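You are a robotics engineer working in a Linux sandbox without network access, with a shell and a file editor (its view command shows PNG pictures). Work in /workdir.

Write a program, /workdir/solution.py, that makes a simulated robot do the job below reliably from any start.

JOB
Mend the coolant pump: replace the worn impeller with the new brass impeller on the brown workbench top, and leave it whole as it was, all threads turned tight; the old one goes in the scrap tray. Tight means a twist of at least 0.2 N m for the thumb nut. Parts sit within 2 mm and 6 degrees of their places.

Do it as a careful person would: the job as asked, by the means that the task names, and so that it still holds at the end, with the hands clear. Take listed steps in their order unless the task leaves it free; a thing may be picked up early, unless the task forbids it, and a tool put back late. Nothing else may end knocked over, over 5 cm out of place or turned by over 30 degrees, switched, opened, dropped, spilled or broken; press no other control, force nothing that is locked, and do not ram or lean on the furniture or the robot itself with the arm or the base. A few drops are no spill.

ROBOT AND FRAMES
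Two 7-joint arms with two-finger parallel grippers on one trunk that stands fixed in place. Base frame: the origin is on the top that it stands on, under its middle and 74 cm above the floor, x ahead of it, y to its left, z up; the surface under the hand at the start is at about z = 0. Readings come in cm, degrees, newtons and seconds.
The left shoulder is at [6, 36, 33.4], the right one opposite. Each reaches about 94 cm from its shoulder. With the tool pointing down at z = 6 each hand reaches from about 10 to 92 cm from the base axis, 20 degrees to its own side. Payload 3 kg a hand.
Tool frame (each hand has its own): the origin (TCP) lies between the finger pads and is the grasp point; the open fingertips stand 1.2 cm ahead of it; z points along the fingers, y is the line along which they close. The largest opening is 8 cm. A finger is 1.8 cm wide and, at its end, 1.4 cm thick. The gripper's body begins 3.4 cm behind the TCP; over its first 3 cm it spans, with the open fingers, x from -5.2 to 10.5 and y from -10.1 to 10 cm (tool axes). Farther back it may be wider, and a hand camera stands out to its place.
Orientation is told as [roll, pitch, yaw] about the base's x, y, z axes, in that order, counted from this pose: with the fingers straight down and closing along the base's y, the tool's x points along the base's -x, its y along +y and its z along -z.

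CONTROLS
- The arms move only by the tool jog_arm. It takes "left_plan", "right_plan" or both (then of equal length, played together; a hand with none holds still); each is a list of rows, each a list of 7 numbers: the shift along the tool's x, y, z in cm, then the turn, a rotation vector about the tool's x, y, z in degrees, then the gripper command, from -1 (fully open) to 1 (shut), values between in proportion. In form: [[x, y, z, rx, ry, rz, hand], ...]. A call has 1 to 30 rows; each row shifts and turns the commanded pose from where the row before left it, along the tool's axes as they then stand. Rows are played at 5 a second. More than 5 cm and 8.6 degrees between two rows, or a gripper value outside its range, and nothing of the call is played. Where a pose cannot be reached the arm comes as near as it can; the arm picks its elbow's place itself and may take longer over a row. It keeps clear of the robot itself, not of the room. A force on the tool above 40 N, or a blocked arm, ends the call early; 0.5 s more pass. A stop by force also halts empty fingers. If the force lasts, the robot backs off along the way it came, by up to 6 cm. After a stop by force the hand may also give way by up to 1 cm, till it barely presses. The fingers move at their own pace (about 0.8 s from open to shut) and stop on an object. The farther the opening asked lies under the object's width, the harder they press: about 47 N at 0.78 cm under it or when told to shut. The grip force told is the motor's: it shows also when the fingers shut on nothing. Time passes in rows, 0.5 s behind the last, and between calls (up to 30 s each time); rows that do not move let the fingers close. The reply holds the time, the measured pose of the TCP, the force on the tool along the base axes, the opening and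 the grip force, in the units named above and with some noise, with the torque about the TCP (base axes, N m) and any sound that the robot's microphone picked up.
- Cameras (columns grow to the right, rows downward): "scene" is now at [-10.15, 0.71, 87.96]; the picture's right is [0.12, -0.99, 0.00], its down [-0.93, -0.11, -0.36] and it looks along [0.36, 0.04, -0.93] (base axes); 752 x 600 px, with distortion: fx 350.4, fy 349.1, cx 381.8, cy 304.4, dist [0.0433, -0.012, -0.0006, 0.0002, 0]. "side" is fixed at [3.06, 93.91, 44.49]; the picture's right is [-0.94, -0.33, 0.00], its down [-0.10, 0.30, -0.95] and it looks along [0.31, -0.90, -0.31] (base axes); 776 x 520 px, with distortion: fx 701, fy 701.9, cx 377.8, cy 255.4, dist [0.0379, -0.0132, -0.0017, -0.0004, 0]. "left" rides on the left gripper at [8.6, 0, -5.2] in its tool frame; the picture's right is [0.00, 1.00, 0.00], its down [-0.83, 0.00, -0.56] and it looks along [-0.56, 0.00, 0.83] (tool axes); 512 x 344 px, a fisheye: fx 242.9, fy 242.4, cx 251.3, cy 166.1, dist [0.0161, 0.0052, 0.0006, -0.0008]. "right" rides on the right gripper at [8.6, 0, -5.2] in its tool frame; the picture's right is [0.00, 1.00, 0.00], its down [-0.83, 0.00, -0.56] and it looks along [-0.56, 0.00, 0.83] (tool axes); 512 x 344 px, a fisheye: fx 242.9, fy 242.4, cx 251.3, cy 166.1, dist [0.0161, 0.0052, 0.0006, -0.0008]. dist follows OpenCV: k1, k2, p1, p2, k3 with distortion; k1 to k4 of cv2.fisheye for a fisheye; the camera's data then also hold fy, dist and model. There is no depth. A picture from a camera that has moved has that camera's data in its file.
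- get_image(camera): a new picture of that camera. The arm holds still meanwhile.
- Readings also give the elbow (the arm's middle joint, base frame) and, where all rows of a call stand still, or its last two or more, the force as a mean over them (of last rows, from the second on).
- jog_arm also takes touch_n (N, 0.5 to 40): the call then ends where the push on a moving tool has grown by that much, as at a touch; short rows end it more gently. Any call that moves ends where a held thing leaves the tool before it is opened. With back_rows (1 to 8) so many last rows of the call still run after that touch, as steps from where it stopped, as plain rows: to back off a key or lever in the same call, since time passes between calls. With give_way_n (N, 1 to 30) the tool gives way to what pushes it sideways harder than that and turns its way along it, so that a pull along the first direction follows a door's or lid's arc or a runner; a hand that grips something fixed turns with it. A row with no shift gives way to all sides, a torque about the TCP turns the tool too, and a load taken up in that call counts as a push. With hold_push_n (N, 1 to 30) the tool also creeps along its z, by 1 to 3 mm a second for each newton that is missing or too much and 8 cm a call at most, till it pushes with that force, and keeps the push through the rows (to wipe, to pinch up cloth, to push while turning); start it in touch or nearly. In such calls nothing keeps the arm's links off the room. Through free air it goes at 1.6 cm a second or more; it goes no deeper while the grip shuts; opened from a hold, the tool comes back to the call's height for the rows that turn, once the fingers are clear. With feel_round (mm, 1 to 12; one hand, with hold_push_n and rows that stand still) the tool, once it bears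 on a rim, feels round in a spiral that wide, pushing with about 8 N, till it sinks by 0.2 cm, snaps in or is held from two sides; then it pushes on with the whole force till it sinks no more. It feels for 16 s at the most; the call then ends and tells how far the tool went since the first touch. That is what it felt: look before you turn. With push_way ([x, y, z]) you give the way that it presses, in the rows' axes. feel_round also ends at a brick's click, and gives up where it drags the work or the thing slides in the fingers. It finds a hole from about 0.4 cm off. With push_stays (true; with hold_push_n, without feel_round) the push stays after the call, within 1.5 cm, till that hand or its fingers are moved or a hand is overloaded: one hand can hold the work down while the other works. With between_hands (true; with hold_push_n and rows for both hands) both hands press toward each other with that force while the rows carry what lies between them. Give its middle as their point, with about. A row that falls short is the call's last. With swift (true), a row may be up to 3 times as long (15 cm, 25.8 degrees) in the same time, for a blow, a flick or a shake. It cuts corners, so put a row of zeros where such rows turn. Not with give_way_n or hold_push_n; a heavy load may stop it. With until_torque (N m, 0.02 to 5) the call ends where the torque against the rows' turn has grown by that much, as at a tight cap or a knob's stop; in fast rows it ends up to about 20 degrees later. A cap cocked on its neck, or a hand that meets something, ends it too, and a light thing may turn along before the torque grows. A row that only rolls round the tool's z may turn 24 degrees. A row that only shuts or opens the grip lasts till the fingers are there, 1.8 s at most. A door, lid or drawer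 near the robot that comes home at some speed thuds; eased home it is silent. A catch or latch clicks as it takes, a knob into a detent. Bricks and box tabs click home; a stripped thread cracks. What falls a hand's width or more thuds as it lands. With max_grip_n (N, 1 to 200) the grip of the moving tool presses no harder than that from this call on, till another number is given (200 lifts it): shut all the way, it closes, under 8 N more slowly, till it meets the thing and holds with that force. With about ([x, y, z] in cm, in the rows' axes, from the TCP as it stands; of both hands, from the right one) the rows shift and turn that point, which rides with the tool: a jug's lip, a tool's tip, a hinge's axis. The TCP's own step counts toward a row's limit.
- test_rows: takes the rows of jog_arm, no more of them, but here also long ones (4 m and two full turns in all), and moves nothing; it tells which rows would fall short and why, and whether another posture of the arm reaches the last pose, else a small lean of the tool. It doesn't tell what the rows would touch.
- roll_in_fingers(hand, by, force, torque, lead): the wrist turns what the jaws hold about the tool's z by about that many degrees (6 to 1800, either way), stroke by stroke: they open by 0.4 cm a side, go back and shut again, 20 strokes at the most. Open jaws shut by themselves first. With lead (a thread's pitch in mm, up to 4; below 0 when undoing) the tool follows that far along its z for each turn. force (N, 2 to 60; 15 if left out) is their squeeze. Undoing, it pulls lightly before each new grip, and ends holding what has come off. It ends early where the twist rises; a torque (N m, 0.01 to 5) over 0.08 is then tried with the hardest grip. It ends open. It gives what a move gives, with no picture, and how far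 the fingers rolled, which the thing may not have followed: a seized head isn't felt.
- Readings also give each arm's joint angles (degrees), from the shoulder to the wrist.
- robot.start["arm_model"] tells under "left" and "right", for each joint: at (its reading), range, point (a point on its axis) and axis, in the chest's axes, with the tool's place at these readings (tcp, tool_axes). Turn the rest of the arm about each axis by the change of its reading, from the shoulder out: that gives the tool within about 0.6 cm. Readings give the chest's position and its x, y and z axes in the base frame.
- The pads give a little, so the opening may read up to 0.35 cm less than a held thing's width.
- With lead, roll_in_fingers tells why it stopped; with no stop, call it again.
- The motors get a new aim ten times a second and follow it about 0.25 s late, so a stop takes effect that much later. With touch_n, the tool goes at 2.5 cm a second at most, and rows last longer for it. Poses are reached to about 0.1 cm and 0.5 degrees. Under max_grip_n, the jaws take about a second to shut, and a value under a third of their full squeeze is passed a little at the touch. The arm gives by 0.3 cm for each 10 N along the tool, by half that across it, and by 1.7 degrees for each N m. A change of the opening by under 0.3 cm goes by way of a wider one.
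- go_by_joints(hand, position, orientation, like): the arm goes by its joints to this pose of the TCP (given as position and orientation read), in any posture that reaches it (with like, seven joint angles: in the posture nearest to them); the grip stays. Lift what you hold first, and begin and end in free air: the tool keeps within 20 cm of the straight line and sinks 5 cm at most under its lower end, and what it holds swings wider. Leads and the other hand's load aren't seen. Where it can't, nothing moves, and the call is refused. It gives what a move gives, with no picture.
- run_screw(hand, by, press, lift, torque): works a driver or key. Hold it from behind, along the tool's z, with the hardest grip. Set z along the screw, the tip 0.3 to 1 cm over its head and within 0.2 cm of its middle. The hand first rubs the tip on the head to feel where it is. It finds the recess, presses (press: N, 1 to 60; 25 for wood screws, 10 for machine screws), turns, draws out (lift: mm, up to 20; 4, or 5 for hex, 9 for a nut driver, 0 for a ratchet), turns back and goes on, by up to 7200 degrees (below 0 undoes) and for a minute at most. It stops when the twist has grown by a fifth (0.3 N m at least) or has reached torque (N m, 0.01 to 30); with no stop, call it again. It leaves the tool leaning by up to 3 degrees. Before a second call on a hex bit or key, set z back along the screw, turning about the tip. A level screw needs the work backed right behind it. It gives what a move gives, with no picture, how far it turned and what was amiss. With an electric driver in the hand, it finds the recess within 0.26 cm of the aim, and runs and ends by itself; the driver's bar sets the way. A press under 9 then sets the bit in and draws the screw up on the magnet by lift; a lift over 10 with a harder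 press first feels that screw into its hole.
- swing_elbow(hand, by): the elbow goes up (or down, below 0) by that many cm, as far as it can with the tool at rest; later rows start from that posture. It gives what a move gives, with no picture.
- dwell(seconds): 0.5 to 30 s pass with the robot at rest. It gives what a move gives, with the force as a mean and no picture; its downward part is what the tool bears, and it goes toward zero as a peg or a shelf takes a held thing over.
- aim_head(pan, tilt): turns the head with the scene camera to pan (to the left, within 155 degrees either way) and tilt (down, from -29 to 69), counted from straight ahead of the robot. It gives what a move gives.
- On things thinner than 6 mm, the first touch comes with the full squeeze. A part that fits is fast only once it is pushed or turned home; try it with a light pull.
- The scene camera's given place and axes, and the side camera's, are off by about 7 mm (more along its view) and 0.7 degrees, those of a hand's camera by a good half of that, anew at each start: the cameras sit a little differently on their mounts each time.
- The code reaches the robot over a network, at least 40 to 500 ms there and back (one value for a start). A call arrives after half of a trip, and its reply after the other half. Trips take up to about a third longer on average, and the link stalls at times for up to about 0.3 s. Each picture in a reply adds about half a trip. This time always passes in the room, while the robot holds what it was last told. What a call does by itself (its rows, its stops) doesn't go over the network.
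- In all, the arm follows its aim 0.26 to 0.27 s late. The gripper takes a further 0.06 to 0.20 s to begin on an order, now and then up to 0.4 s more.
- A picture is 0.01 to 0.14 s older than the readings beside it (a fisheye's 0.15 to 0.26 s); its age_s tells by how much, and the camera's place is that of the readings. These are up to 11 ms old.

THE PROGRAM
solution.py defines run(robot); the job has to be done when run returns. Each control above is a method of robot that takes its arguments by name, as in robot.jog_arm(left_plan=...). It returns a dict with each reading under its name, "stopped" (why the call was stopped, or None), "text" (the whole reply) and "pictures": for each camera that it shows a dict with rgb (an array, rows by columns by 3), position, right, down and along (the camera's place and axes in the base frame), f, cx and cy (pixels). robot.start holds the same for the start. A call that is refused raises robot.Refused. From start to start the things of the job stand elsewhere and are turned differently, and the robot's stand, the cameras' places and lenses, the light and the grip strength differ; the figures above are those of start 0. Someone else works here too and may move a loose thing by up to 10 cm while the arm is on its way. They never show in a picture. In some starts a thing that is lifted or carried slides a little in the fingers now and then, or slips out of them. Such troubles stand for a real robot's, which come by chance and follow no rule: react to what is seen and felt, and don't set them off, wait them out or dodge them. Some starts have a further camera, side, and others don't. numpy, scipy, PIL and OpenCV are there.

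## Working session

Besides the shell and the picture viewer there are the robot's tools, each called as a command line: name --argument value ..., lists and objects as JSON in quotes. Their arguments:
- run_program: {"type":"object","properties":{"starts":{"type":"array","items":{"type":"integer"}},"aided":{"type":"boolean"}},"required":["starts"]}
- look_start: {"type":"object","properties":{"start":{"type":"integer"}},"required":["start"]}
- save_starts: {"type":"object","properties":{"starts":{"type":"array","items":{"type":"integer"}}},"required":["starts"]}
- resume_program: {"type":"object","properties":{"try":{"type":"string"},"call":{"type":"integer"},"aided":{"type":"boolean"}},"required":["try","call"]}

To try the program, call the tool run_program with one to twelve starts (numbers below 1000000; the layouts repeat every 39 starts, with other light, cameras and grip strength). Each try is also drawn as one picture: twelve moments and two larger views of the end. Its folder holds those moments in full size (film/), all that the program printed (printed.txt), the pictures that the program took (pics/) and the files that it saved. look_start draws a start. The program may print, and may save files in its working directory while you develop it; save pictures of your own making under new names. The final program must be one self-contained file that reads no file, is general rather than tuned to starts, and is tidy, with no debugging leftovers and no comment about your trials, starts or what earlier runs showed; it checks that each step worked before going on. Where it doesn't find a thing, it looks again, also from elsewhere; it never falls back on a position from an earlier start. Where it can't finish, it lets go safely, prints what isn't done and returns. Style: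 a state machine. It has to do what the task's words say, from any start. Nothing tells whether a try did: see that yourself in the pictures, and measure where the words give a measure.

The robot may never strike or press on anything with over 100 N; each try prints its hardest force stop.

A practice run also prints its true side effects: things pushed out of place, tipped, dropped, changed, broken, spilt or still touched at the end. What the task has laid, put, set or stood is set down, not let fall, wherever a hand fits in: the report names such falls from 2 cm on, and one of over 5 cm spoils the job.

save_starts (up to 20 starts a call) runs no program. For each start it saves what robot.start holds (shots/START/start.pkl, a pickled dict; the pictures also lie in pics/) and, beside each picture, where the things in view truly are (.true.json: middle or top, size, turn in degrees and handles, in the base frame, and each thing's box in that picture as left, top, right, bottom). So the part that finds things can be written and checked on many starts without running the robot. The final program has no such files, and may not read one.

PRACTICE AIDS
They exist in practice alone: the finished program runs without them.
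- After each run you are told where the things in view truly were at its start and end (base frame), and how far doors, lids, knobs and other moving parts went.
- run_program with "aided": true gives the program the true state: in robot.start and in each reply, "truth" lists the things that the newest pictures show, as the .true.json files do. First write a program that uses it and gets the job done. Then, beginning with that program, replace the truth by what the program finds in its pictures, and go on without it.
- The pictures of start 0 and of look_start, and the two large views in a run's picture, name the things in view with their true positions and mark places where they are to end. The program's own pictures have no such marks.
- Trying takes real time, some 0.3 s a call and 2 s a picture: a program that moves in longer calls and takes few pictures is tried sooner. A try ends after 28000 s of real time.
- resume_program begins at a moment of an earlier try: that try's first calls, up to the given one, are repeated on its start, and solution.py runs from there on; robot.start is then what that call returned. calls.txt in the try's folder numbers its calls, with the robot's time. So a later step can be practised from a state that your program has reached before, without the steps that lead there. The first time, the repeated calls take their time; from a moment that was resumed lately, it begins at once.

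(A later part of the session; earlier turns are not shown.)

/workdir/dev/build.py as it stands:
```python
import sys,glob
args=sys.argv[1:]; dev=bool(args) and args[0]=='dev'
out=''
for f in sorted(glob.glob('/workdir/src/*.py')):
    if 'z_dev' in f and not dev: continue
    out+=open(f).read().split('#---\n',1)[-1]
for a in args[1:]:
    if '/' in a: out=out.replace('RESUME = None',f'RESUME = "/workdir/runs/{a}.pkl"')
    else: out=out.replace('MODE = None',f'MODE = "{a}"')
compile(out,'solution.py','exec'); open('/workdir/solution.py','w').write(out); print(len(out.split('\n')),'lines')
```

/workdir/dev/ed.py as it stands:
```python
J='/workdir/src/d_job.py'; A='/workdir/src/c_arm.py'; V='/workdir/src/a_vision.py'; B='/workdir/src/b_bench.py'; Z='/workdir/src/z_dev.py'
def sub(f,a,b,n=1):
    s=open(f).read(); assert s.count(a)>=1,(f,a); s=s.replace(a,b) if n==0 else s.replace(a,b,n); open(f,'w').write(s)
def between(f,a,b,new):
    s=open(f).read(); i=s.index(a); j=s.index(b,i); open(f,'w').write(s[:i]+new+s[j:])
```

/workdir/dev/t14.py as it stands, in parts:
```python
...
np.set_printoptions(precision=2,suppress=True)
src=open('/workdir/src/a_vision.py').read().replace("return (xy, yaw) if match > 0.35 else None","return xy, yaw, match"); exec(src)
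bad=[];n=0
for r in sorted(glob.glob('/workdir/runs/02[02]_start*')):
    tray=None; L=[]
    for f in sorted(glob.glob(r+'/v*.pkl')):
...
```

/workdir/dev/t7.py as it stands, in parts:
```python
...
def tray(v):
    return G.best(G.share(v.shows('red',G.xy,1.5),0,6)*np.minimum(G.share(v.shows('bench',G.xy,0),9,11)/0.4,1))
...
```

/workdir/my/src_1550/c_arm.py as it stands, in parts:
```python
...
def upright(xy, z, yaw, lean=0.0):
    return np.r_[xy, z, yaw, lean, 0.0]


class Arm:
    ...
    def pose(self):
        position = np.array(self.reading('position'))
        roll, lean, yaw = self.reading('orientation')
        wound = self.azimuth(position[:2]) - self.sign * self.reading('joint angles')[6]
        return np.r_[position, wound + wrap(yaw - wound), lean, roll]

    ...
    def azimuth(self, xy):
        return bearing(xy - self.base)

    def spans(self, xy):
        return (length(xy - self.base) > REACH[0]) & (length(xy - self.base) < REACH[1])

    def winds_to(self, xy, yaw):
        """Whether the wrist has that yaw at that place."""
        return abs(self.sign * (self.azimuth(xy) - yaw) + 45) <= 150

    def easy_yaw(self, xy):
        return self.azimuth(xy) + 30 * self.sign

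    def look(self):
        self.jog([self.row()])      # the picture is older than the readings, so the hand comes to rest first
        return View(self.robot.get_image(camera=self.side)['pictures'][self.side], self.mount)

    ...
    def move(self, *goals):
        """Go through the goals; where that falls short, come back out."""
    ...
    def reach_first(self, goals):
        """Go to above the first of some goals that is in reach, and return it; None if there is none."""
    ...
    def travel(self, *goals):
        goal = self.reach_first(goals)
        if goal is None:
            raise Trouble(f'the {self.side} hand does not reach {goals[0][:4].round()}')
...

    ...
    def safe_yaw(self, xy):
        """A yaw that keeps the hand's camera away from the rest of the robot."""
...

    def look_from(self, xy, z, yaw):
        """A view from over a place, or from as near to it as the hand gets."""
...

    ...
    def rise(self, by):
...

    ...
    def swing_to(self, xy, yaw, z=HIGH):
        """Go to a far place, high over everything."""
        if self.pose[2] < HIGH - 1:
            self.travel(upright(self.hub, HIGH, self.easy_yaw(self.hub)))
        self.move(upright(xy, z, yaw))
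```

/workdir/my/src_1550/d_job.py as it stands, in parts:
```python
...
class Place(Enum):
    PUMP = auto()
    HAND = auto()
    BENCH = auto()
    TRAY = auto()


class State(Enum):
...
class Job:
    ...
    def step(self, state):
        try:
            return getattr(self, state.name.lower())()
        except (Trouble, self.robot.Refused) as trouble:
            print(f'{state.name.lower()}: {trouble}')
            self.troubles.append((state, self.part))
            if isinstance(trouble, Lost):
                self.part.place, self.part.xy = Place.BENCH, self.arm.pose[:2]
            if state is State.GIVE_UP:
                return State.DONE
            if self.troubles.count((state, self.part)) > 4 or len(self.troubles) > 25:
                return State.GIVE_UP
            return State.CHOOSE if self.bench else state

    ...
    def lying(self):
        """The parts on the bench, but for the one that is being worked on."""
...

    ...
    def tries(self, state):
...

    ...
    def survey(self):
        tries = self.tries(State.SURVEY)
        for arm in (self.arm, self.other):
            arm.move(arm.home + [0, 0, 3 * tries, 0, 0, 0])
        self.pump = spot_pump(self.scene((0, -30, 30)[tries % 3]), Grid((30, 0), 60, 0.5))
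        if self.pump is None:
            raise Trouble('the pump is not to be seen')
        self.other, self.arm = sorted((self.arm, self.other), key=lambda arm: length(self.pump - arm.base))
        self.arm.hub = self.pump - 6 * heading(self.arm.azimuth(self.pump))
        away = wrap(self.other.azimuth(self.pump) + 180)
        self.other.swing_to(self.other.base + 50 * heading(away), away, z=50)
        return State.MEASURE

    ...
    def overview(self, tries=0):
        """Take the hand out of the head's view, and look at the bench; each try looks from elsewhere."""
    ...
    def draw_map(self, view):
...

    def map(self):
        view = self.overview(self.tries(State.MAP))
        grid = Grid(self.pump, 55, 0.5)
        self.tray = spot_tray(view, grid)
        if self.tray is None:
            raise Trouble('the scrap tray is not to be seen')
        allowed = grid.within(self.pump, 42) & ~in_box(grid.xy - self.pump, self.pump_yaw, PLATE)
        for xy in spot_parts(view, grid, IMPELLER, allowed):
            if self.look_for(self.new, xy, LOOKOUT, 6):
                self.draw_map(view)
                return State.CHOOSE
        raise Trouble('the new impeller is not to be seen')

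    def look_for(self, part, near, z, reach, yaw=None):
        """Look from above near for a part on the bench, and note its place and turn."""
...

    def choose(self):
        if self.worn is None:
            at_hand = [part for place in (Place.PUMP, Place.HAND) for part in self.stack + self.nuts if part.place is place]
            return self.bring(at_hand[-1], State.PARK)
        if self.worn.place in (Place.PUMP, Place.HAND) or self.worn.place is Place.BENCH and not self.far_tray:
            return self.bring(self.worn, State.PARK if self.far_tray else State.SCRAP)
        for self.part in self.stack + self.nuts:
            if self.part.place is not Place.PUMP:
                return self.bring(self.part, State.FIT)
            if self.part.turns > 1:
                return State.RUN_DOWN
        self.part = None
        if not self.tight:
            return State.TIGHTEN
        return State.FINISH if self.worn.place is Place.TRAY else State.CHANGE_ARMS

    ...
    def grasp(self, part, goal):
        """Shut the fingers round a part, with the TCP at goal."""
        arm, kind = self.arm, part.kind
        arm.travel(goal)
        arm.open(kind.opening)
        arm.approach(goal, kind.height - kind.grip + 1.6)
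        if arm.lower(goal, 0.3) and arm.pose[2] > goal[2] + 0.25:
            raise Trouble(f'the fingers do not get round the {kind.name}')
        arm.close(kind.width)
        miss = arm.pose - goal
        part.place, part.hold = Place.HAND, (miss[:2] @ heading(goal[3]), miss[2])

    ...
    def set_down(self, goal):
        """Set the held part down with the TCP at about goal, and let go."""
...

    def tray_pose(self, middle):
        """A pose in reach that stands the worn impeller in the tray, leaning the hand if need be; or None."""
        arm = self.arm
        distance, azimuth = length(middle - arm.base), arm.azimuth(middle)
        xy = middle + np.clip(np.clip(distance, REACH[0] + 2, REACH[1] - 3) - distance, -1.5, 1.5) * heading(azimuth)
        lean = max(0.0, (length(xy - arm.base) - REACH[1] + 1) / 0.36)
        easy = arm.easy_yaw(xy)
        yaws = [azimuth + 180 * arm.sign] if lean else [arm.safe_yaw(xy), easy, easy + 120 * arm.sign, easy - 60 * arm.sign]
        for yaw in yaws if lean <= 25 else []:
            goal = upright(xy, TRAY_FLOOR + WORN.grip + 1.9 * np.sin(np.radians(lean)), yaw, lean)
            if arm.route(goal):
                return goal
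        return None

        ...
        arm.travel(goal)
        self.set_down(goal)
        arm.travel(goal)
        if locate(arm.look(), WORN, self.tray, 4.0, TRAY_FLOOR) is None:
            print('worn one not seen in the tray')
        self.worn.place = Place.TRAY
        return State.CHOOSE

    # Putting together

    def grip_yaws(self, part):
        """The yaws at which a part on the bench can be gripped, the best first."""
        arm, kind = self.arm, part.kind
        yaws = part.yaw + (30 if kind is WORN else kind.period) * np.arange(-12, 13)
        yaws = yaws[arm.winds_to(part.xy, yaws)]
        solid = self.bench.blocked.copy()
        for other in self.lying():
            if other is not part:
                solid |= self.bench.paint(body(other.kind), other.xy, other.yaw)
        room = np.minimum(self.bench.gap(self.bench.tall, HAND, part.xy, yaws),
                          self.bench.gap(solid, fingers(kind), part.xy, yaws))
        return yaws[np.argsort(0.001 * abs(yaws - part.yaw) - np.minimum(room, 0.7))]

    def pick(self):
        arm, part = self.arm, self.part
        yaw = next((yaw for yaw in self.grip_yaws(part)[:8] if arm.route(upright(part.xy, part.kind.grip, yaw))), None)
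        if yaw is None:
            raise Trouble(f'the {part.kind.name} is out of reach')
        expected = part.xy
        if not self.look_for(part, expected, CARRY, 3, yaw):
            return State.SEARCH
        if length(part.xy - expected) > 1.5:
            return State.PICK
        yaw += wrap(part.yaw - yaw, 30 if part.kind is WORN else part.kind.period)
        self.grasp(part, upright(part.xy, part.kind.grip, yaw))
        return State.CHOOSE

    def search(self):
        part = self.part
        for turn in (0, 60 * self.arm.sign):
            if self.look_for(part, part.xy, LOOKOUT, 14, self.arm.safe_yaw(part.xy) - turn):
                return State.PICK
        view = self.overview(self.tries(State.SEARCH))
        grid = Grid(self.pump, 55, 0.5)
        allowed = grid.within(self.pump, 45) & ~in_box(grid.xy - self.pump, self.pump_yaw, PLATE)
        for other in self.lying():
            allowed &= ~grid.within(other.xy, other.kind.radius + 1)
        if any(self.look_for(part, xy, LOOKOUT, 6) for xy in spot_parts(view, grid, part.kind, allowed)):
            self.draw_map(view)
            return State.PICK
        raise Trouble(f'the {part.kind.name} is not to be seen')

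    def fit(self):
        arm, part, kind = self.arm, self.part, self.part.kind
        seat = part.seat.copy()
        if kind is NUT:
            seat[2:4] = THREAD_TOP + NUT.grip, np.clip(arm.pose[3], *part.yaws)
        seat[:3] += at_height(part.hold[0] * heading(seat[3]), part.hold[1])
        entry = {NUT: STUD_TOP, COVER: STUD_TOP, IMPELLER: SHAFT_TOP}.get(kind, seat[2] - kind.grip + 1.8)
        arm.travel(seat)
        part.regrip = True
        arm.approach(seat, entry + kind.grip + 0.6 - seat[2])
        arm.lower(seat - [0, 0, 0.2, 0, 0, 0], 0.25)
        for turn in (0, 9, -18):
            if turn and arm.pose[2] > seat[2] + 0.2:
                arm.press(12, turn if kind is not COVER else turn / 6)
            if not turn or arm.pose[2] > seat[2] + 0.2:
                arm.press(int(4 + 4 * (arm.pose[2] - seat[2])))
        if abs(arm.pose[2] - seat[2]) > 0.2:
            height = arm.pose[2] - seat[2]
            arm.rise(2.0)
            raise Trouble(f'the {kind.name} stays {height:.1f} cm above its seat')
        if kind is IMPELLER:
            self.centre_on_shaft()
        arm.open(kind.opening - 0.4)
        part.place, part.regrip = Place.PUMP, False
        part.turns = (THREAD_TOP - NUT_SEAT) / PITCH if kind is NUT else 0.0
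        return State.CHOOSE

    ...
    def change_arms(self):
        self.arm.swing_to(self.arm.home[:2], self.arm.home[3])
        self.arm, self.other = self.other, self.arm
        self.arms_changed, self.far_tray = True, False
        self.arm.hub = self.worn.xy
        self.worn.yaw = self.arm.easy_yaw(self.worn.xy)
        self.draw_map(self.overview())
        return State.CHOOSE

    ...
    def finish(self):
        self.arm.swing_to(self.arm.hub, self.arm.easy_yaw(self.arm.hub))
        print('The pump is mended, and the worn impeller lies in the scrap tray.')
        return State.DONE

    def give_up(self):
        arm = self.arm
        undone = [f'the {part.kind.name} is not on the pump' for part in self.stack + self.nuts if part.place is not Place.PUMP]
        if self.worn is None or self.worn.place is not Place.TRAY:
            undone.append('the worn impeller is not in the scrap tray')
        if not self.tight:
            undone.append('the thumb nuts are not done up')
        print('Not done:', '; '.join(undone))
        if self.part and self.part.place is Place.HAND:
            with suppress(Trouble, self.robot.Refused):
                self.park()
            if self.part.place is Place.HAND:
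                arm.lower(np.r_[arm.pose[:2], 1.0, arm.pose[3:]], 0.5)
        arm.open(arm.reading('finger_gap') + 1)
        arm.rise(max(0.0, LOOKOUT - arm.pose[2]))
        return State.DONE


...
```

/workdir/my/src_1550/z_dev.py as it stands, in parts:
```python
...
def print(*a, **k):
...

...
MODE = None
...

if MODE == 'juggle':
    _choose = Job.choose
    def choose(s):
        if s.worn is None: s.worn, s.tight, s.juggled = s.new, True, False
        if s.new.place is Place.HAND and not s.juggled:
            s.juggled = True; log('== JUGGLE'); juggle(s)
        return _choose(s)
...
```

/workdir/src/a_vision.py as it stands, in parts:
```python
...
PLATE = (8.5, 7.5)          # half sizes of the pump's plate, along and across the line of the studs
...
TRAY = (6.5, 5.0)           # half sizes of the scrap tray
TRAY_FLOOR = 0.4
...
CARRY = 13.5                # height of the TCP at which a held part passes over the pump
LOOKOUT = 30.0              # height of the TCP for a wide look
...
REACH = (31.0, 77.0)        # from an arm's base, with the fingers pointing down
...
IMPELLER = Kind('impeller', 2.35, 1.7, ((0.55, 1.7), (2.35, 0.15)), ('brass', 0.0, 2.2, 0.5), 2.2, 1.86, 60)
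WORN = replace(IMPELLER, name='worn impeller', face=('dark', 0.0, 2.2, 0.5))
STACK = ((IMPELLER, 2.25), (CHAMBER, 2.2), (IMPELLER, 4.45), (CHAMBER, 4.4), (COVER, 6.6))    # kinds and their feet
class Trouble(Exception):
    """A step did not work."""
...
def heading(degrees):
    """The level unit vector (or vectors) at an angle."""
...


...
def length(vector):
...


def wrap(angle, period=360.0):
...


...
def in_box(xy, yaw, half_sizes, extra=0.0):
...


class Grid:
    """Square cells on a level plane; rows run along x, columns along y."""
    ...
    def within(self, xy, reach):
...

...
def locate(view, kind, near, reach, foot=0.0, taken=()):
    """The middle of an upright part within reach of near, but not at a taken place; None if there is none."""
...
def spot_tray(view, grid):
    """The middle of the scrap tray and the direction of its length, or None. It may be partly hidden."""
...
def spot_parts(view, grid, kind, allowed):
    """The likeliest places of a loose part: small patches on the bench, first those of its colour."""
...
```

```bash
cd /workdir/dev; python - <<'E'
from ed import *
sub(V,"if match > 0.35 else None\n\n\ndef spot_parts","if match > 0.2 else None\n\n\ndef spot_parts")
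sub(A,'''        self.move(upright(xy, z, yaw))
''','''        self.move(upright(xy, z, yaw))

    def stow(self):
        """Swing round to the back, where the arm hides least and leaves the other one most room."""
        back = -155 * self.sign
        self.swing_to(self.base + 50 * heading(back), back, z=50)
''')
sub(J,'''        away = wrap(self.other.azimuth(self.pump) + 180)
        self.other.swing_to(self.other.base + 50 * heading(away), away, z=50)
''','''        self.other.stow()
''')
sub(J,"    TRAY = auto()\n","    TRAY = auto()\n    LOST = auto()\n")
sub(J,"self.part.place, self.part.xy = Place.BENCH, self.arm.pose[:2]","self.part.place, self.part.xy = Place.LOST, self.arm.pose[:2]")
between(J,"    def map(self):","        allowed = grid.within(self.pump, 42)",'''    def find_tray(self):
        """Look round from over the hub for the scrap tray."""
        arm = self.arm
        for turn in (-30, 45, -120, 120):
            view = arm.look_from(arm.hub, LOOKOUT, arm.easy_yaw(arm.hub) + turn * arm.sign)
            self.tray = spot_tray(view, Grid(self.pump, 50, 0.4))
            if self.tray:
                return
        raise Trouble('the scrap tray is not to be seen')

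    def map(self):
        view = self.overview(self.tries(State.MAP))
        self.find_tray()
        grid = Grid(self.pump, 55, 0.5)
''')
sub(J,'''    def choose(self):
''','''    def choose(self):
        if self.part and self.part.place is Place.LOST:
            return State.SEARCH
''')
sub(J,'''            raise Trouble(f'the fingers do not get round the {kind.name}')
''','''            raise Trouble(f'the fingers do not get round the {kind.name}')
        if arm.pose[2] < goal[2] - 0.08:
            arm.rise(goal[2] - arm.pose[2])
''')
between(J,"    def tray_pose(self, middle):","    # Putting together",'''    def tray_poses(self):
        """Poses that stand the worn impeller in the tray: first upright ones, then such that lean to reach it."""
        arm, (middle, tray_yaw) = self.arm, self.tray
        distance, sides = length(middle - arm.base), heading(tray_yaw + np.array([0, 90]))
        nearer = (np.clip(distance, REACH[0] + 3, REACH[1] - 3) - distance) * heading(arm.azimuth(middle))
        play = np.array(TRAY) - 4.0
        xy = middle + np.clip(sides @ nearer, -play, play) @ sides
        yaws = arm.safe_yaw(xy) + np.array(sorted(range(-330, 331, 30), key=abs))
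        return [upright(xy, TRAY_FLOOR + WORN.grip + 1.9 * np.sin(np.radians(abs(lean))), yaw, lean)
                for lean in (0, 8, -8, 16, -16, 24) for yaw in yaws[arm.winds_to(xy, yaws)]
                if arm.spans(xy + 0.36 * lean * heading(yaw))]

    def scrap(self):
        arm = self.arm
        if self.tray is None:
            self.find_tray()
        goal = arm.reach_first(self.tray_poses())
        if goal is None:
            if self.arms_changed:
                raise Trouble('neither arm reaches the scrap tray')
            self.far_tray = True
            return State.CHOOSE
        expected, self.tray = self.tray[0], spot_tray(arm.look(), Grid(self.tray[0], 22, 0.25))
        if self.tray is None or length(self.tray[0] - expected) > 1.0:
            raise Trouble('the scrap tray is not where it was')
        self.set_down(goal)
        arm.travel(goal)
        seen = locate(arm.look(), self.worn.kind, self.worn.xy, 4.0, TRAY_FLOOR) is not None
        self.worn.place = Place.TRAY if seen else Place.LOST
        return State.CHOOSE

''')
between(J,"        expected = part.xy\n        if not self.look_for(part, expected, CARRY, 3, yaw):","    def fit(self):",'''        expected = part.xy
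        if not self.look_for(part, expected, CARRY, 3, yaw):
            part.place = Place.LOST
            return State.CHOOSE
        if not arm.squint.any() and self.arms_changed and length(part.xy - expected) < 1.5:
            arm.squint, part.xy = arm.level_axes @ (part.xy - expected), expected
        turn = wrap(part.yaw - yaw, part.kind.period)
        if length(part.xy - expected) > 1.5 or abs(turn) > 10:
            return State.PICK
        self.grasp(part, upright(part.xy, part.kind.grip, yaw + turn))
        return State.CHOOSE

    def search(self):
        part = self.part
        for turn in (0, 60 * self.arm.sign):
            if self.look_for(part, part.xy, LOOKOUT, 14, self.arm.safe_yaw(part.xy) - turn):
                part.place = Place.BENCH
                for other in self.parts:
                    other.spot = None
                return State.CHOOSE
        view = self.overview(self.tries(State.SEARCH))
        grid = Grid(self.pump, 55, 0.5)
        allowed = grid.within(self.pump, 45) & ~in_box(grid.xy - self.pump, self.pump_yaw, PLATE)
        for other in self.lying():
            allowed &= ~grid.within(other.xy, other.kind.radius + 1)
        if any(self.look_for(part, xy, LOOKOUT, 6) for xy in spot_parts(view, grid, part.kind, allowed)):
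            part.place = Place.BENCH
            self.draw_map(view)
            return State.CHOOSE
        raise Trouble(f'the {part.kind.name} is not to be seen')

''')
sub(J,"part.yaw + (30 if kind is WORN else kind.period) * np.arange(-12, 13)","part.yaw + kind.period * np.arange(-12, 13)")
sub(V,"face=('dark', 0.0, 2.2, 0.5))","face=('dark', 0.0, 2.2, 0.5), period=30)")
sub(J,"        self.arm.swing_to(self.arm.home[:2], self.arm.home[3])\n","        self.arm.stow()\n")
sub(J,"        self.worn.yaw = self.arm.easy_yaw(self.worn.xy)\n","")
sub(J,'''        self.arm.swing_to(self.arm.hub, self.arm.easy_yaw(self.arm.hub))
        print('The pump''','''        with suppress(Trouble, self.robot.Refused):
            self.arm.swing_to(self.arm.hub, self.arm.easy_yaw(self.arm.hub))
        print('The pump''')
sub(Z,"s.worn, s.tight, s.juggled = s.new, True, False","s.worn, s.tight, s.juggled = s.new, True, MODE == 'scrap'")
sub(Z,"if MODE == 'juggle':","if MODE in ('juggle', 'scrap'):")
E
cd ..; grep -n "def tray_poses" -A12 src/d_job.py | head -3; python dev/build.py dev scrap
```

```text
355:    def tray_poses(self):
356-        """Poses that stand the worn impeller in the tray: first upright ones, then such that lean to reach it."""
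357-        arm, (middle, tray_yaw) = self.arm, self.tray
1320 lines
```

run_program --starts '[13,7,11,25,14,23,21,31,30,37,28,29]' --aided true

```text
start 13: the program ran to its end; ended at 190 s after 440 calls; force stops 0; side effects: none; picture: runs/023_start13/film.png
truly, at the start (base frame, cm): brass impeller middle [9.9, 0.1, 0.9], turned 84.0 degrees; stage chamber middle [22.5, -20.0, 3.5], turned -90.0 degrees; stage chamber middle [22.5, -20.0, 5.6], turned -90.0 degrees; suction cover middle [22.5, -20.0, 7.9], turned -90.0 degrees; thumb nut middle [22.5, -14.8, 8.7], turned -90.0 degrees; thumb nut middle [22.5, -25.2, 8.7], turned -90.0 degrees; scrap top [24.6, -38.9, 0.4], turned -79.0 degrees; pump leaflet middle [55.6, -16.4, 13.3], turned -104.0 degrees; scrap tray middle [24.6, -38.9, 1.5], turned -79.0 degrees; electric motor middle [59.5, -54.8, 5.6], turned -110.0 degrees; water pump pliers middle [62.9, 29.9, 0.8], turned -98.0 degrees
truly, at the end (base frame, cm): brass impeller middle [23.5, -36.7, 1.3], turned 119.0 degrees; stage chamber middle [22.5, -20.0, 3.5], turned -90.0 degrees; stage chamber middle [22.5, -20.0, 5.6], turned -90.0 degrees; suction cover middle [22.5, -20.0, 7.9], turned -90.0 degrees; thumb nut middle [22.5, -14.8, 8.7], turned -90.0 degrees; thumb nut middle [22.5, -25.2, 8.7], turned -90.0 degrees; scrap top [24.6, -38.9, 0.4], turned -79.0 degrees
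scrap: stopped in row 11 (left hand): the held thing left the tool; the commanded pose is now the measured one
scrap: something is in the way
scrap: something is in the way
scrap: something is in the way
The pump is mended, and the worn impeller lies in the scrap tray.

start 7: the program ran to its end; ended at 113 s after 113 calls; force stops 0; side effects: none; picture: runs/023_start7/film.png
truly, at the start (base frame, cm): brass impeller middle [9.7, -12.1, 0.9], turned 138.0 degrees; stage chamber middle [22.5, -10.0, 3.5], turned -90.0 degrees; stage chamber middle [22.5, -10.0, 5.6], turned -90.0 degrees; suction cover middle [22.5, -10.0, 7.9], turned -90.0 degrees; thumb nut middle [22.5, -4.8, 8.7], turned -90.0 degrees; thumb nut middle [22.5, -15.2, 8.7], turned -90.0 degrees; scrap top [26.9, -37.5, 0.4], turned -72.0 degrees; pump leaflet middle [56.8, -1.4, 13.3], turned -78.0 degrees; scrap tray middle [26.9, -37.5, 1.5], turned -72.0 degrees; electric motor middle [59.5, -44.8, 5.6], turned -110.0 degrees
truly, at the end (base frame, cm): brass impeller middle [25.9, -35.6, 1.3], turned 29.0 degrees; stage chamber middle [22.5, -10.0, 3.5], turned -90.0 degrees; stage chamber middle [22.5, -10.0, 5.6], turned -90.0 degrees; suction cover middle [22.5, -10.0, 7.9], turned -90.0 degrees; thumb nut middle [22.5, -4.8, 8.7], turned -90.0 degrees; thumb nut middle [22.5, -15.2, 8.7], turned -90.0 degrees; scrap top [27.0, -37.5, 0.4], turned -72.0 degrees
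The pump is mended, and the worn impeller lies in the scrap tray.

start 11: the program ran to its end; ended at 97 s after 103 calls; force stops 0; side effects: none; picture: runs/023_start11/film.png
truly, at the start (base frame, cm): brass impeller middle [36.1, 3.4, 0.9], turned -98.0 degrees; stage chamber middle [27.5, -15.0, 3.5], turned -90.0 degrees; stage chamber middle [27.5, -15.0, 5.6], turned -90.0 degrees; suction cover middle [27.5, -15.0, 7.9], turned -90.0 degrees; thumb nut middle [27.5, -9.8, 8.7], turned -90.0 degrees; thumb nut middle [27.5, -20.2, 8.7], turned -90.0 degrees; scrap top [26.8, -38.7, 0.4], turned -55.0 degrees; pump leaflet middle [54.9, -15.4, 13.3], turned -101.0 degrees; scrap tray middle [26.8, -38.7, 1.5], turned -55.0 degrees; electric motor middle [64.5, -49.8, 5.6], turned -110.0 degrees
truly, at the end (base frame, cm): brass impeller middle [26.3, -36.1, 1.3], turned 125.0 degrees; stage chamber middle [27.5, -15.0, 3.5], turned -90.0 degrees; stage chamber middle [27.5, -15.0, 5.6], turned -90.0 degrees; suction cover middle [27.5, -15.0, 7.9], turned -90.0 degrees; thumb nut middle [27.5, -9.8, 8.7], turned -90.0 degrees; thumb nut middle [27.5, -20.2, 8.7], turned -90.0 degrees; scrap top [26.9, -38.6, 0.4], turned -55.0 degrees; pump leaflet middle [54.9, -15.4, 13.3], turned -101.0 degrees
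The pump is mended, and the worn impeller lies in the scrap tray.

start 25: the program ran to its end; ended at 96 s after 89 calls; force stops 0; side effects: none; picture: runs/023_start25/film.png
truly, at the start (base frame, cm): brass impeller middle [25.5, -0.8, 0.9], turned -168.0 degrees; stage chamber middle [27.5, -15.0, 3.5], turned -90.0 degrees; stage chamber middle [27.5, -15.0, 5.6], turned -90.0 degrees; suction cover middle [27.5, -15.0, 7.9], turned -90.0 degrees; thumb nut middle [27.5, -9.8, 8.7], turned -90.0 degrees; thumb nut middle [27.5, -20.2, 8.7], turned -90.0 degrees; scrap top [27.1, -34.2, 0.4], turned -81.0 degrees; pump leaflet middle [59.0, -5.4, 13.3], turned -84.0 degrees; scrap tray middle [27.1, -34.2, 1.5], turned -81.0 degrees; electric motor middle [64.5, -49.8, 5.6], turned -110.0 degrees
truly, at the end (base frame, cm): brass impeller middle [27.2, -34.2, 1.3], turned 41.0 degrees; stage chamber middle [27.5, -15.0, 3.5], turned -90.0 degrees; stage chamber middle [27.5, -15.0, 5.6], turned -90.0 degrees; suction cover middle [27.5, -15.0, 7.9], turned -90.0 degrees; thumb nut middle [27.5, -9.8, 8.7], turned -90.0 degrees; thumb nut middle [27.5, -20.2, 8.7], turned -90.0 degrees; scrap top [27.0, -34.1, 0.4], turned -81.0 degrees
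The pump is mended, and the worn impeller lies in the scrap tray.

start 14: the program ran to its end; ended at 108 s after 96 calls; force stops 0; side effects: none; picture: runs/023_start14/film.png
truly, at the start (base frame, cm): brass impeller middle [27.2, 5.2, 0.9], turned 146.0 degrees; stage chamber middle [27.5, -15.0, 3.5], turned -90.0 degrees; stage chamber middle [27.5, -15.0, 5.6], turned -90.0 degrees; suction cover middle [27.5, -15.0, 7.9], turned -90.0 degrees; thumb nut middle [27.5, -9.8, 8.7], turned -90.0 degrees; thumb nut middle [27.5, -20.2, 8.7], turned -90.0 degrees; scrap top [29.8, -38.6, 0.4], turned -88.0 degrees; pump leaflet middle [55.5, -3.1, 13.3], turned -103.0 degrees; scrap tray middle [29.8, -38.6, 1.5], turned -88.0 degrees; electric motor middle [64.5, -49.8, 5.6], turned -110.0 degrees
truly, at the end (base frame, cm): brass impeller middle [28.3, -36.1, 1.3], turned 6.0 degrees; stage chamber middle [27.5, -15.0, 3.5], turned -90.0 degrees; stage chamber middle [27.5, -15.0, 5.6], turned -90.0 degrees; suction cover middle [27.5, -15.0, 7.9], turned -90.0 degrees; thumb nut middle [27.5, -9.8, 8.7], turned -90.0 degrees; thumb nut middle [27.5, -20.2, 8.7], turned -90.0 degrees; scrap top [29.9, -38.5, 0.4], turned -88.0 degrees
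The pump is mended, and the worn impeller lies in the scrap tray.

start 23: the program ran to its end; ended at 89 s after 65 calls; force stops 0; side effects: none; picture: runs/023_start23/film.png
truly, at the start (base frame, cm): brass impeller middle [29.0, 2.2, 0.9], turned 85.0 degrees; stage chamber middle [27.5, -20.0, 3.5], turned -90.0 degrees; stage chamber middle [27.5, -20.0, 5.6], turned -90.0 degrees; suction cover middle [27.5, -20.0, 7.9], turned -90.0 degrees; thumb nut middle [27.5, -14.8, 8.7], turned -90.0 degrees; thumb nut middle [27.5, -25.2, 8.7], turned -90.0 degrees; scrap top [28.1, -43.7, 0.4], turned -122.0 degrees; scrap tray middle [28.1, -43.7, 1.5], turned -122.0 degrees; pump leaflet middle [58.9, -18.3, 13.3], turned -90.0 degrees; electric motor middle [64.5, -54.8, 5.6], turned -110.0 degrees; duct tape middle [67.0, -76.0, 2.4], turned -90.0 degrees
truly, at the end (base frame, cm): brass impeller middle [28.3, -41.3, 1.3], turned -157.0 degrees; stage chamber middle [27.5, -20.0, 3.5], turned -90.0 degrees; stage chamber middle [27.5, -20.0, 5.6], turned -90.0 degrees; suction cover middle [27.5, -20.0, 7.9], turned -90.0 degrees; thumb nut middle [27.5, -14.8, 8.7], turned -90.0 degrees; thumb nut middle [27.5, -25.2, 8.7], turned -90.0 degrees; scrap top [28.1, -43.7, 0.4], turned -122.0 degrees; scrap tray middle [28.1, -43.7, 1.5], turned -122.0 degrees; pump leaflet middle [58.9, -18.3, 13.3], turned -90.0 degrees; electric motor middle [64.5, -54.8, 5.6], turned -110.0 degrees
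The pump is mended, and the worn impeller lies in the scrap tray.

start 21: the program ran to its end; ended at 173 s after 99 calls; force stops 0; side effects: none; picture: runs/023_start21/film.png
truly, at the start (base frame, cm): brass impeller middle [37.9, -0.8, 0.9], turned -111.0 degrees; stage chamber middle [27.5, -25.0, 3.5], turned -90.0 degrees; stage chamber middle [27.5, -25.0, 5.6], turned -90.0 degrees; suction cover middle [27.5, -25.0, 7.9], turned -90.0 degrees; thumb nut middle [27.5, -19.8, 8.7], turned -90.0 degrees; thumb nut middle [27.5, -30.2, 8.7], turned -90.0 degrees; scrap top [28.3, -49.3, 0.4], turned -82.0 degrees; pump leaflet middle [60.8, -27.4, 13.3], turned -75.0 degrees; scrap tray middle [28.3, -49.3, 1.5], turned -82.0 degrees; electric motor middle [64.5, -59.8, 5.6], turned -110.0 degrees; water pump pliers middle [67.9, 24.9, 0.8], turned -98.0 degrees
truly, at the end (base frame, cm): brass impeller middle [29.6, -51.6, 1.3], turned -59.0 degrees; stage chamber middle [27.5, -25.0, 3.5], turned -90.0 degrees; stage chamber middle [27.5, -25.0, 5.6], turned -90.0 degrees; suction cover middle [27.5, -25.0, 7.9], turned -90.0 degrees; thumb nut middle [27.5, -19.8, 8.7], turned -90.0 degrees; thumb nut middle [27.5, -30.2, 8.7], turned -90.0 degrees; scrap top [28.3, -49.3, 0.4], turned -82.0 degrees
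The pump is mended, and the worn impeller lies in the scrap tray.

start 31: the program ran to its end; ended at 215 s after 87 calls; force stops 0; side effects: none; picture: runs/023_start31/film.png
truly, at the start (base frame, cm): brass impeller middle [36.4, 3.6, 0.9], turned 63.0 degrees; stage chamber middle [27.5, -15.0, 3.5], turned -90.0 degrees; stage chamber middle [27.5, -15.0, 5.6], turned -90.0 degrees; suction cover middle [27.5, -15.0, 7.9], turned -90.0 degrees; thumb nut middle [27.5, -9.8, 8.7], turned -90.0 degrees; thumb nut middle [27.5, -20.2, 8.7], turned -90.0 degrees; scrap top [32.5, -45.1, 0.4], turned -98.0 degrees; pump leaflet middle [57.4, -12.4, 13.3], turned -87.0 degrees; scrap tray middle [32.5, -45.1, 1.5], turned -98.0 degrees; electric motor middle [64.5, -49.8, 5.6], turned -110.0 degrees
truly, at the end (base frame, cm): brass impeller middle [31.1, -1.8, 0.9], turned -54.0 degrees; stage chamber middle [27.5, -15.0, 3.5], turned -90.0 degrees; stage chamber middle [27.5, -15.0, 5.6], turned -90.0 degrees; suction cover middle [27.5, -15.0, 7.9], turned -90.0 degrees; thumb nut middle [27.5, -9.8, 8.7], turned -90.0 degrees; thumb nut middle [27.5, -20.2, 8.7], turned -90.0 degrees; scrap top [32.5, -45.1, 0.4], turned -98.0 degrees
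change_arms: the left hand does not get to [-39.  57.  50. 155.]
change_arms: the left hand does not get to [-39.  57.  50. 155.]
change_arms: the left hand does not get to [-39.  57.  50. 155.]
change_arms: the left hand does not get to [-39.  57.  50. 155.]
change_arms: the left hand does not get to [-39.  57.  50. 155.]
Not done: the worn impeller is not in the scrap tray

start 30: the program ran to its end; ended at 88 s after 62 calls; force stops 0; side effects: none; picture: runs/023_start30/film.png
truly, at the start (base frame, cm): brass impeller middle [18.0, 1.4, 0.9], turned 120.0 degrees; stage chamber middle [30.0, -19.5, 3.5], turned -45.0 degrees; stage chamber middle [30.0, -19.5, 5.6], turned -45.0 degrees; suction cover middle [30.0, -19.5, 7.9], turned -45.0 degrees; thumb nut middle [26.4, -15.8, 8.7], turned -45.0 degrees; thumb nut middle [33.7, -23.1, 8.7], turned -45.0 degrees; scrap top [59.5, -30.1, 0.4], turned -40.0 degrees; pump leaflet middle [46.4, 5.0, 13.3], turned -29.0 degrees; scrap tray middle [59.5, -30.1, 1.5], turned -40.0 degrees; electric motor middle [80.8, -17.9, 5.6], turned -65.0 degrees
truly, at the end (base frame, cm): brass impeller middle [58.7, -28.2, 1.3], turned 102.0 degrees; stage chamber middle [30.0, -19.5, 3.5], turned -45.0 degrees; stage chamber middle [30.0, -19.5, 5.6], turned -45.0 degrees; suction cover middle [30.0, -19.5, 7.9], turned -45.0 degrees; thumb nut middle [26.4, -15.8, 8.7], turned -45.0 degrees; thumb nut middle [33.7, -23.1, 8.7], turned -45.0 degrees; scrap top [59.4, -30.1, 0.4], turned -40.0 degrees; pump leaflet middle [46.4, 5.0, 13.3], turned -29.0 degrees
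The pump is mended, and the worn impeller lies in the scrap tray.

start 37: the program ran to its end; ended at 182 s after 120 calls; force stops 0; side effects: none; picture: runs/023_start37/film.png
truly, at the start (base frame, cm): brass impeller middle [19.1, -10.3, 0.9], turned -147.0 degrees; stage chamber middle [27.5, -25.0, 3.5], turned -90.0 degrees; stage chamber middle [27.5, -25.0, 5.6], turned -90.0 degrees; suction cover middle [27.5, -25.0, 7.9], turned -90.0 degrees; thumb nut middle [27.5, -19.8, 8.7], turned -90.0 degrees; thumb nut middle [27.5, -30.2, 8.7], turned -90.0 degrees; scrap top [30.7, -48.5, 0.4], turned -116.0 degrees; pump leaflet middle [55.2, -22.4, 13.3], turned -89.0 degrees; scrap tray middle [30.7, -48.5, 1.5], turned -116.0 degrees; electric motor middle [64.5, -59.8, 5.6], turned -110.0 degrees
truly, at the end (base frame, cm): brass impeller middle [31.6, -49.2, 1.3], turned -23.0 degrees; stage chamber middle [27.5, -25.0, 3.5], turned -90.0 degrees; stage chamber middle [27.5, -25.0, 5.6], turned -90.0 degrees; suction cover middle [27.5, -25.0, 7.9], turned -90.0 degrees; thumb nut middle [27.5, -19.8, 8.7], turned -90.0 degrees; thumb nut middle [27.5, -30.2, 8.7], turned -90.0 degrees; scrap top [30.9, -48.5, 0.4], turned -117.0 degrees; pump leaflet middle [55.2, -22.4, 13.3], turned -89.0 degrees
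pick: the fingers shut to 0.0 cm instead of 1.86 cm
The pump is mended, and the worn impeller lies in the scrap tray.

start 28: the program ran to its end; ended at 92 s after 103 calls; force stops 0; side effects: none; picture: runs/023_start28/film.png
truly, at the start (base frame, cm): brass impeller middle [16.7, -4.7, 0.9], turned 6.0 degrees; stage chamber middle [27.5, -15.0, 3.5], turned -90.0 degrees; stage chamber middle [27.5, -15.0, 5.6], turned -90.0 degrees; suction cover middle [27.5, -15.0, 7.9], turned -90.0 degrees; thumb nut middle [27.5, -9.8, 8.7], turned -90.0 degrees; thumb nut middle [27.5, -20.2, 8.7], turned -90.0 degrees; scrap top [24.7, -33.9, 0.4], turned -88.0 degrees; pump leaflet middle [60.4, -12.3, 13.3], turned -105.0 degrees; electric motor middle [64.5, -49.8, 5.6], turned -110.0 degrees
truly, at the end (base frame, cm): brass impeller middle [24.7, -33.8, 1.3], turned -18.0 degrees; stage chamber middle [27.5, -15.0, 3.5], turned -90.0 degrees; stage chamber middle [27.5, -15.0, 5.6], turned -90.0 degrees; suction cover middle [27.5, -15.0, 7.9], turned -90.0 degrees; thumb nut middle [27.5, -9.8, 8.7], turned -90.0 degrees; thumb nut middle [27.5, -20.2, 8.7], turned -90.0 degrees; scrap top [24.8, -34.0, 0.4], turned -88.0 degrees
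The pump is mended, and the worn impeller lies in the scrap tray.

start 29: the program ran to its end; ended at 177 s after 112 calls; force stops 0; side effects: none; picture: runs/023_start29/film.png
truly, at the start (base frame, cm): brass impeller middle [16.0, -8.8, 0.9], turned 82.0 degrees; stage chamber middle [22.5, -25.0, 3.5], turned -90.0 degrees; stage chamber middle [22.5, -25.0, 5.6], turned -90.0 degrees; suction cover middle [22.5, -25.0, 7.9], turned -90.0 degrees; thumb nut middle [22.5, -19.8, 8.7], turned -90.0 degrees; thumb nut middle [22.5, -30.2, 8.7], turned -90.0 degrees; scrap top [33.2, -56.2, 0.4], turned -79.0 degrees; pump leaflet middle [55.1, -20.5, 13.3], turned -91.0 degrees; scrap tray middle [33.2, -56.2, 1.5], turned -79.0 degrees; electric motor middle [59.5, -59.8, 5.6], turned -110.0 degrees
truly, at the end (base frame, cm): brass impeller middle [33.4, -56.2, 1.3], turned 85.0 degrees; stage chamber middle [22.5, -25.0, 3.5], turned -90.0 degrees; stage chamber middle [22.5, -25.0, 5.6], turned -90.0 degrees; suction cover middle [22.5, -25.0, 7.9], turned -90.0 degrees; thumb nut middle [22.5, -19.8, 8.7], turned -90.0 degrees; thumb nut middle [22.5, -30.2, 8.7], turned -90.0 degrees; scrap top [33.2, -56.2, 0.4], turned -79.0 degrees; pump leaflet middle [55.1, -20.5, 13.3], turned -91.0 degrees
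The pump is mended, and the worn impeller lies in the scrap tray.
```

```bash
cd /workdir; sed -n '/== SCRAP/,$p' runs/023_start13/log.txt | grep -v ' test ' | cut -c1-150 | head -48; echo; sed -n '/== CHANGE_ARMS/,$p' runs/023_start31/log.txt | cut -c1-330 | head -8;  sed -n '/== SCRAP/,/== PARK/p' runs/023_start31/log.txt | cut -c1-200 | head; echo;  grep -B9 -A8 'PRINT pick' runs/023_start37/log.txt | grep -v ' test '| cut -c1-150
```

```text
== SCRAP impeller call 51 t 69.8 cpu 1
  121 t84.4 jog_19  [12.74, -10.02, 13.18] [-0.5, -4.2, -177.1] F [0.1, 0.0, 0.4] Tz -0.01 gap 0.0 36.9 el [28, 28, 56] STOP stopped in row 11 (left h
PRINT scrap: stopped in row 11 (left hand): the held thing left the tool; the commanded pose is now the measured one
== SEARCH impeller call 121 t 84.4 cpu 2
  123 t87.1 jog_9  [12.72, -10.02, 30.13] [0.0, -0.1, 141.9] F [-0.4, 0.4, -0.4] Tz 0.01 gap 0.0 36.1 el [29, 35, 57]  
  124 t88.0 jog_1  [12.71, -10.03, 30.12] [0.0, -0.1, 142.0] F [0.0, -0.04, -0.11] Tz -0.02 gap 0.0 36.4 el [29, 35, 57]  
  125 image left
SEEN 125 impeller 30.0 True err [-0.02  0.14] yaw 1.5 true [12.5, -3.2, 0.9] 0
== PICK impeller call 125 t 88.0 cpu 2
  128 t90.9 jog_8  [12.44, -2.93, 13.43] [-0.2, -0.2, 169.3] F [0.0, -0.1, -0.2] Tz 0.01 gap 0.0 36.4 el [28, 34, 58]  
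  129 t91.8 jog_1  [12.44, -2.95, 13.45] [-0.2, -0.2, 169.3] F [-0.14, 0.09, 0.34] Tz 0.01 gap 0.0 36.8 el [28, 34, 58]  
  130 image left
SEEN 130 impeller 13.5 True err [-0.11  0.04] yaw 5.0 true [12.5, -3.2, 0.9] 0
  132 t93.1 jog_1  [12.48, -3.2, 13.44] [-0.1, 0.3, 172.7] F [0.0, 0.4, -0.3] Tz -0.04 gap 0.0 36.4 el [27, 33, 58]  
  133 t94.3 jog_1  [12.47, -3.21, 13.49] [-0.1, 0.3, 172.9] F [-0.32, 0.05, 0.15] Tz 0.02 gap 3.32 0.2 el [27, 34, 58]  
  134 t99.2 jog_21 touch=4 [12.28, -3.11, 3.14] [0.0, -0.1, 173.0] F [-0.5, 0.2, -0.1] Tz 0.03 gap 3.32 0.1 el [30, 27, 53]  
  135 t100.1 jog_1  [12.28, -3.12, 3.22] [0.0, -0.1, 173.0] F [0.6, -0.1, 0.1] Tz 0.0 gap 3.32 0.0 el [30, 27, 54]  
  136 t101.0 jog_1  [12.5, -3.22, 3.32] [0.0, -0.1, 173.0] F [0.3, 0.5, -0.2] Tz -0.01 gap 3.32 0.3 el [30, 27, 53]  
  137 t101.8 jog_1  [12.39, -3.16, 3.3] [0.1, -0.1, 172.9] F [0.5, -0.4, -0.6] Tz -0.01 gap 3.32 0.1 el [30, 27, 53]  
  138 t103.3 jog_4 touch=4 [12.38, -3.17, 2.25] [0.2, 0.3, 173.0] F [0.1, -0.5, 0.4] Tz 0.0 gap 3.32 0.1 el [30, 26, 53]  
  139 t104.6 jog_1 max_g=60 [12.4, -3.16, 2.25] [0.2, 0.3, 173.0] F [-0.12, 0.03, 0.13] Tz 0.01 gap 1.81 47.4 el [30, 26, 53]  
== SCRAP impeller call 139 t 104.6 cpu 2
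  209 t119.7 jog_18  [24.18, -36.67, 13.41] [-0.3, -15.9, -151.7] F [-0.6, -0.6, -0.9] Tz 0.01 gap 1.78 47.1 el [29, 13, 40]  
  210 t120.5 jog_1  [24.21, -36.65, 13.42] [-0.3, -15.9, -151.7] F [0.05, -0.18, -0.26] Tz 0.0 gap 1.78 47.0 el [29, 13, 40]  
  211 image left
  212 t125.1 jog_19 touch=4 [24.24, -36.4, 5.58] [-0.1, -16.2, -151.2] F [0.6, -1.7, -1.1] Tz 0.0 gap 1.78 46.8 el [28, 12, 36] STOP stopped in row 18
PRINT scrap: something is in the way
== SCRAP impeller call 212 t 125.1 cpu 2
  282 t137.6 jog_6  [23.81, -36.41, 13.56] [0.0, -16.3, -151.3] F [-0.4, 0.6, -0.3] Tz 0.0 gap 1.78 47.2 el [28, 14, 40]  
  283 t138.5 jog_1  [23.8, -36.41, 13.53] [0.1, -16.3, -151.3] F [-0.11, 0.18, -0.94] Tz 0.01 gap 1.78 47.1 el [28, 14, 40]  
  284 image left
  285 t143.4 jog_19 touch=4 [23.9, -36.45, 4.84] [0.0, -15.4, -151.6] F [-0.8, -1.5, -1.2] Tz 0.15 gap 1.78 47.1 el [28, 12, 36] STOP stopped in row 1
PRINT scrap: something is in the way
== SCRAP impeller call 285 t 143.4 cpu 3
  355 t155.8 jog_7  [24.04, -36.48, 13.41] [-0.1, -16.2, -151.5] F [0.4, -0.5, -1.0] Tz 0.0 gap 1.78 47.6 el [29, 13, 40]  
  356 t156.7 jog_1  [24.07, -36.47, 13.41] [-0.1, -16.2, -151.5] F [0.1, 0.01, -0.68] Tz -0.04 gap 1.78 46.6 el [29, 13, 40]  
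  357 image left
  358 t161.6 jog_19 touch=4 [23.87, -36.51, 4.67] [0.1, -15.8, -151.5] F [0.1, -2.0, 0.4] Tz 0.06 gap 1.78 46.9 el [28, 12, 36] STOP stopped in row 19
PRINT scrap: something is in the way
== SCRAP impeller call 358 t 161.6 cpu 3
  428 t174.1 jog_7  [24.02, -36.37, 13.53] [0.2, -15.8, -151.6] F [-0.4, -0.4, -0.8] Tz -0.01 gap 1.78 46.8 el [28, 13, 41]  
  429 t175.0 jog_1  [24.02, -36.37, 13.52] [0.2, -15.9, -151.6] F [0.09, 0.17, -0.46] Tz -0.01 gap 1.78 47.0 el [28, 13, 41]  
  430 image left
  431 t179.8 jog_19 touch=4 [23.9, -36.56, 4.21] [-0.2, -16.1, -151.1] F [0.3, -0.2, -0.9] Tz 0.01 gap 1.78 47.4 el [28, 12, 36]  
  432 t181.2 jog_10 touch=4 [23.87, -36.54, 3.89] [-0.2, -16.0, -150.9] F [0.0, -3.1, -1.4] Tz 0.13 gap 1.78 46.5 el [28, 11, 36] STOP stopped in row 
  433 t182.2 jog_1  [23.85, -36.53, 3.85] [-0.3, -15.8, -151.0] F [-1.34, -3.82, -1.07] Tz 0.19 gap 3.27 0.1 el [28, 12, 36]  
  435 t184.4 jog_7  [24.06, -36.29, 13.62] [0.3, -16.4, -151.4] F [0.0, 0.7, -0.2] Tz 0.04 gap 3.27 0.1 el [29, 13, 41]  
  436 t185.3 jog_1  [24.03, -36.29, 13.58] [0.3, -16.4, -151.4] F [0.25, 0.12, -0.34] Tz 0.01 gap 3.27 0.1 el [29, 13, 41]  

== CHANGE_ARMS None call 63 t 93.7 cpu 2
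  64 test 3 None
  65 t97.3 jog_11  [24.26, -11.47, 42.09] [0.0, 0.2, -99.0] F [-0.2, 0.8, 0.2] Tz 0.01 gap 3.25 0.0 el [15, 36, 65]  
  66 t104.1 jog_30  [31.02, 79.93, 46.44] [-0.3, 0.1, 47.4] F [-0.3, 0.4, -0.8] Tz -0.01 gap 3.25 0.0 el [-7, 54, 57]  
  67 t108.2 jog_23  [-24.14, 76.0, 49.37] [0.2, 0.0, 123.4] F [-0.1, -0.3, -0.1] Tz 0.02 gap 3.25 0.0 el [-24, 49, 36]  left hand out of reach, approached as far as the arm can: row 16 (row 16: joint 1, 2 at its end (1 is at the shoulder); short by 2.7 cm and 3.0 degrees)
  68 t115.8 jog_30  [56.61, 35.11, 44.46] [-0.1, -0.1, -21.7] F [-0.3, 0.4, 0.1] Tz 0.02 gap 3.25 0.1 el [21, 61, 48]  
  69 t120.7 jog_17  [24.41, -11.52, 42.18] [-0.2, 0.2, -98.8] F [-0.4, 0.3, -0.5] Tz -0.01 gap 3.25 0.1 el [33, 34, 52]  
PRINT change_arms: the left hand does not get to [-39.  57.  50. 155.]
== SCRAP impeller call 50 t 74.9 cpu 1
  51 test 9 row 6, 7, 8, 9 (row 6: the arm would meet the other arm; short by 0.5 cm and 2.0 degrees; another posture of the arm reaches the last pose)
  52 test 13 row 12, 13 (row 12: the arm would meet the other arm; short by 10.2 cm and 8.0 degrees; another posture of the arm reaches the last pose)
  53 test 10 row 8, 9, 10 (row 8: the arm would meet the other arm; short by 3.2 cm and 18.0 degrees; another posture of the arm reaches the last pose)
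  54 test 13 row 12, 13 (row 12: the arm would meet the other arm; short by 12.3 cm and 9.0 degrees; another posture of the arm reaches the last pose)
== PARK impeller call 54 t 74.9 cpu 1

SEEN 48 impeller 13.5 True err [-0.01 -0.08] yaw -1.5 true [19.1, -10.3, 0.9] 0
  50 t61.3 jog_1  [19.05, -10.43, 13.44] [0.0, -0.3, -3.1] F [-0.1, 0.1, -0.5] Tz 0.04 gap 7.99 0.1 el [13, 25, 63]  
  51 t62.5 jog_1  [19.05, -10.43, 13.44] [-0.1, -0.3, -3.1] F [-0.06, 0.13, 0.04] Tz -0.01 gap 3.25 0.0 el [13, 25, 63]  
  52 t67.3 jog_21 touch=4 [19.06, -10.27, 3.41] [0.0, -0.3, -3.5] F [-0.8, 0.1, 0.8] Tz 0.0 gap 3.25 0.0 el [18, 18, 58]  
  53 t68.1 jog_1  [19.11, -10.4, 3.29] [0.2, 0.2, -3.6] F [0.5, -0.2, -0.8] Tz -0.03 gap 3.25 0.1 el [18, 18, 58]  
  54 t69.5 jog_4 touch=4 [19.03, -10.45, 2.17] [0.0, -0.2, -3.6] F [0.3, 0.6, -0.1] Tz 0.0 gap 3.25 0.3 el [18, 17, 57]  
  55 t70.7 jog_1 max_g=60 [19.02, -10.45, 2.17] [0.0, -0.2, -3.6] F [0.28, -0.05, 0.1] Tz -0.02 gap 0.0 28.3 el [18, 17, 57]  
  56 t71.9 jog_1  [19.02, -10.45, 2.17] [0.0, -0.2, -3.6] F [-0.02, -0.06, -0.26] Tz 0.01 gap 3.3 0.0 el [18, 17, 57]  
PRINT pick: the fingers shut to 0.0 cm instead of 1.86 cm
== PICK impeller call 56 t 71.9 cpu 1
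  59 t74.0 jog_7  [19.17, -10.4, 13.51] [0.1, 0.2, -3.6] F [0.2, -0.6, 0.6] Tz 0.0 gap 3.3 0.0 el [13, 25, 63]  
  60 t74.8 jog_1  [19.16, -10.41, 13.51] [0.1, 0.2, -3.6] F [-0.3, 0.25, -0.18] Tz 0.0 gap 3.3 0.1 el [13, 25, 63]  
  61 image left
SEEN 61 impeller 13.5 False err None yaw 2.5 true [17.5, -5.3, 0.9] 0
== SEARCH impeller call 61 t 74.8 cpu 2
```

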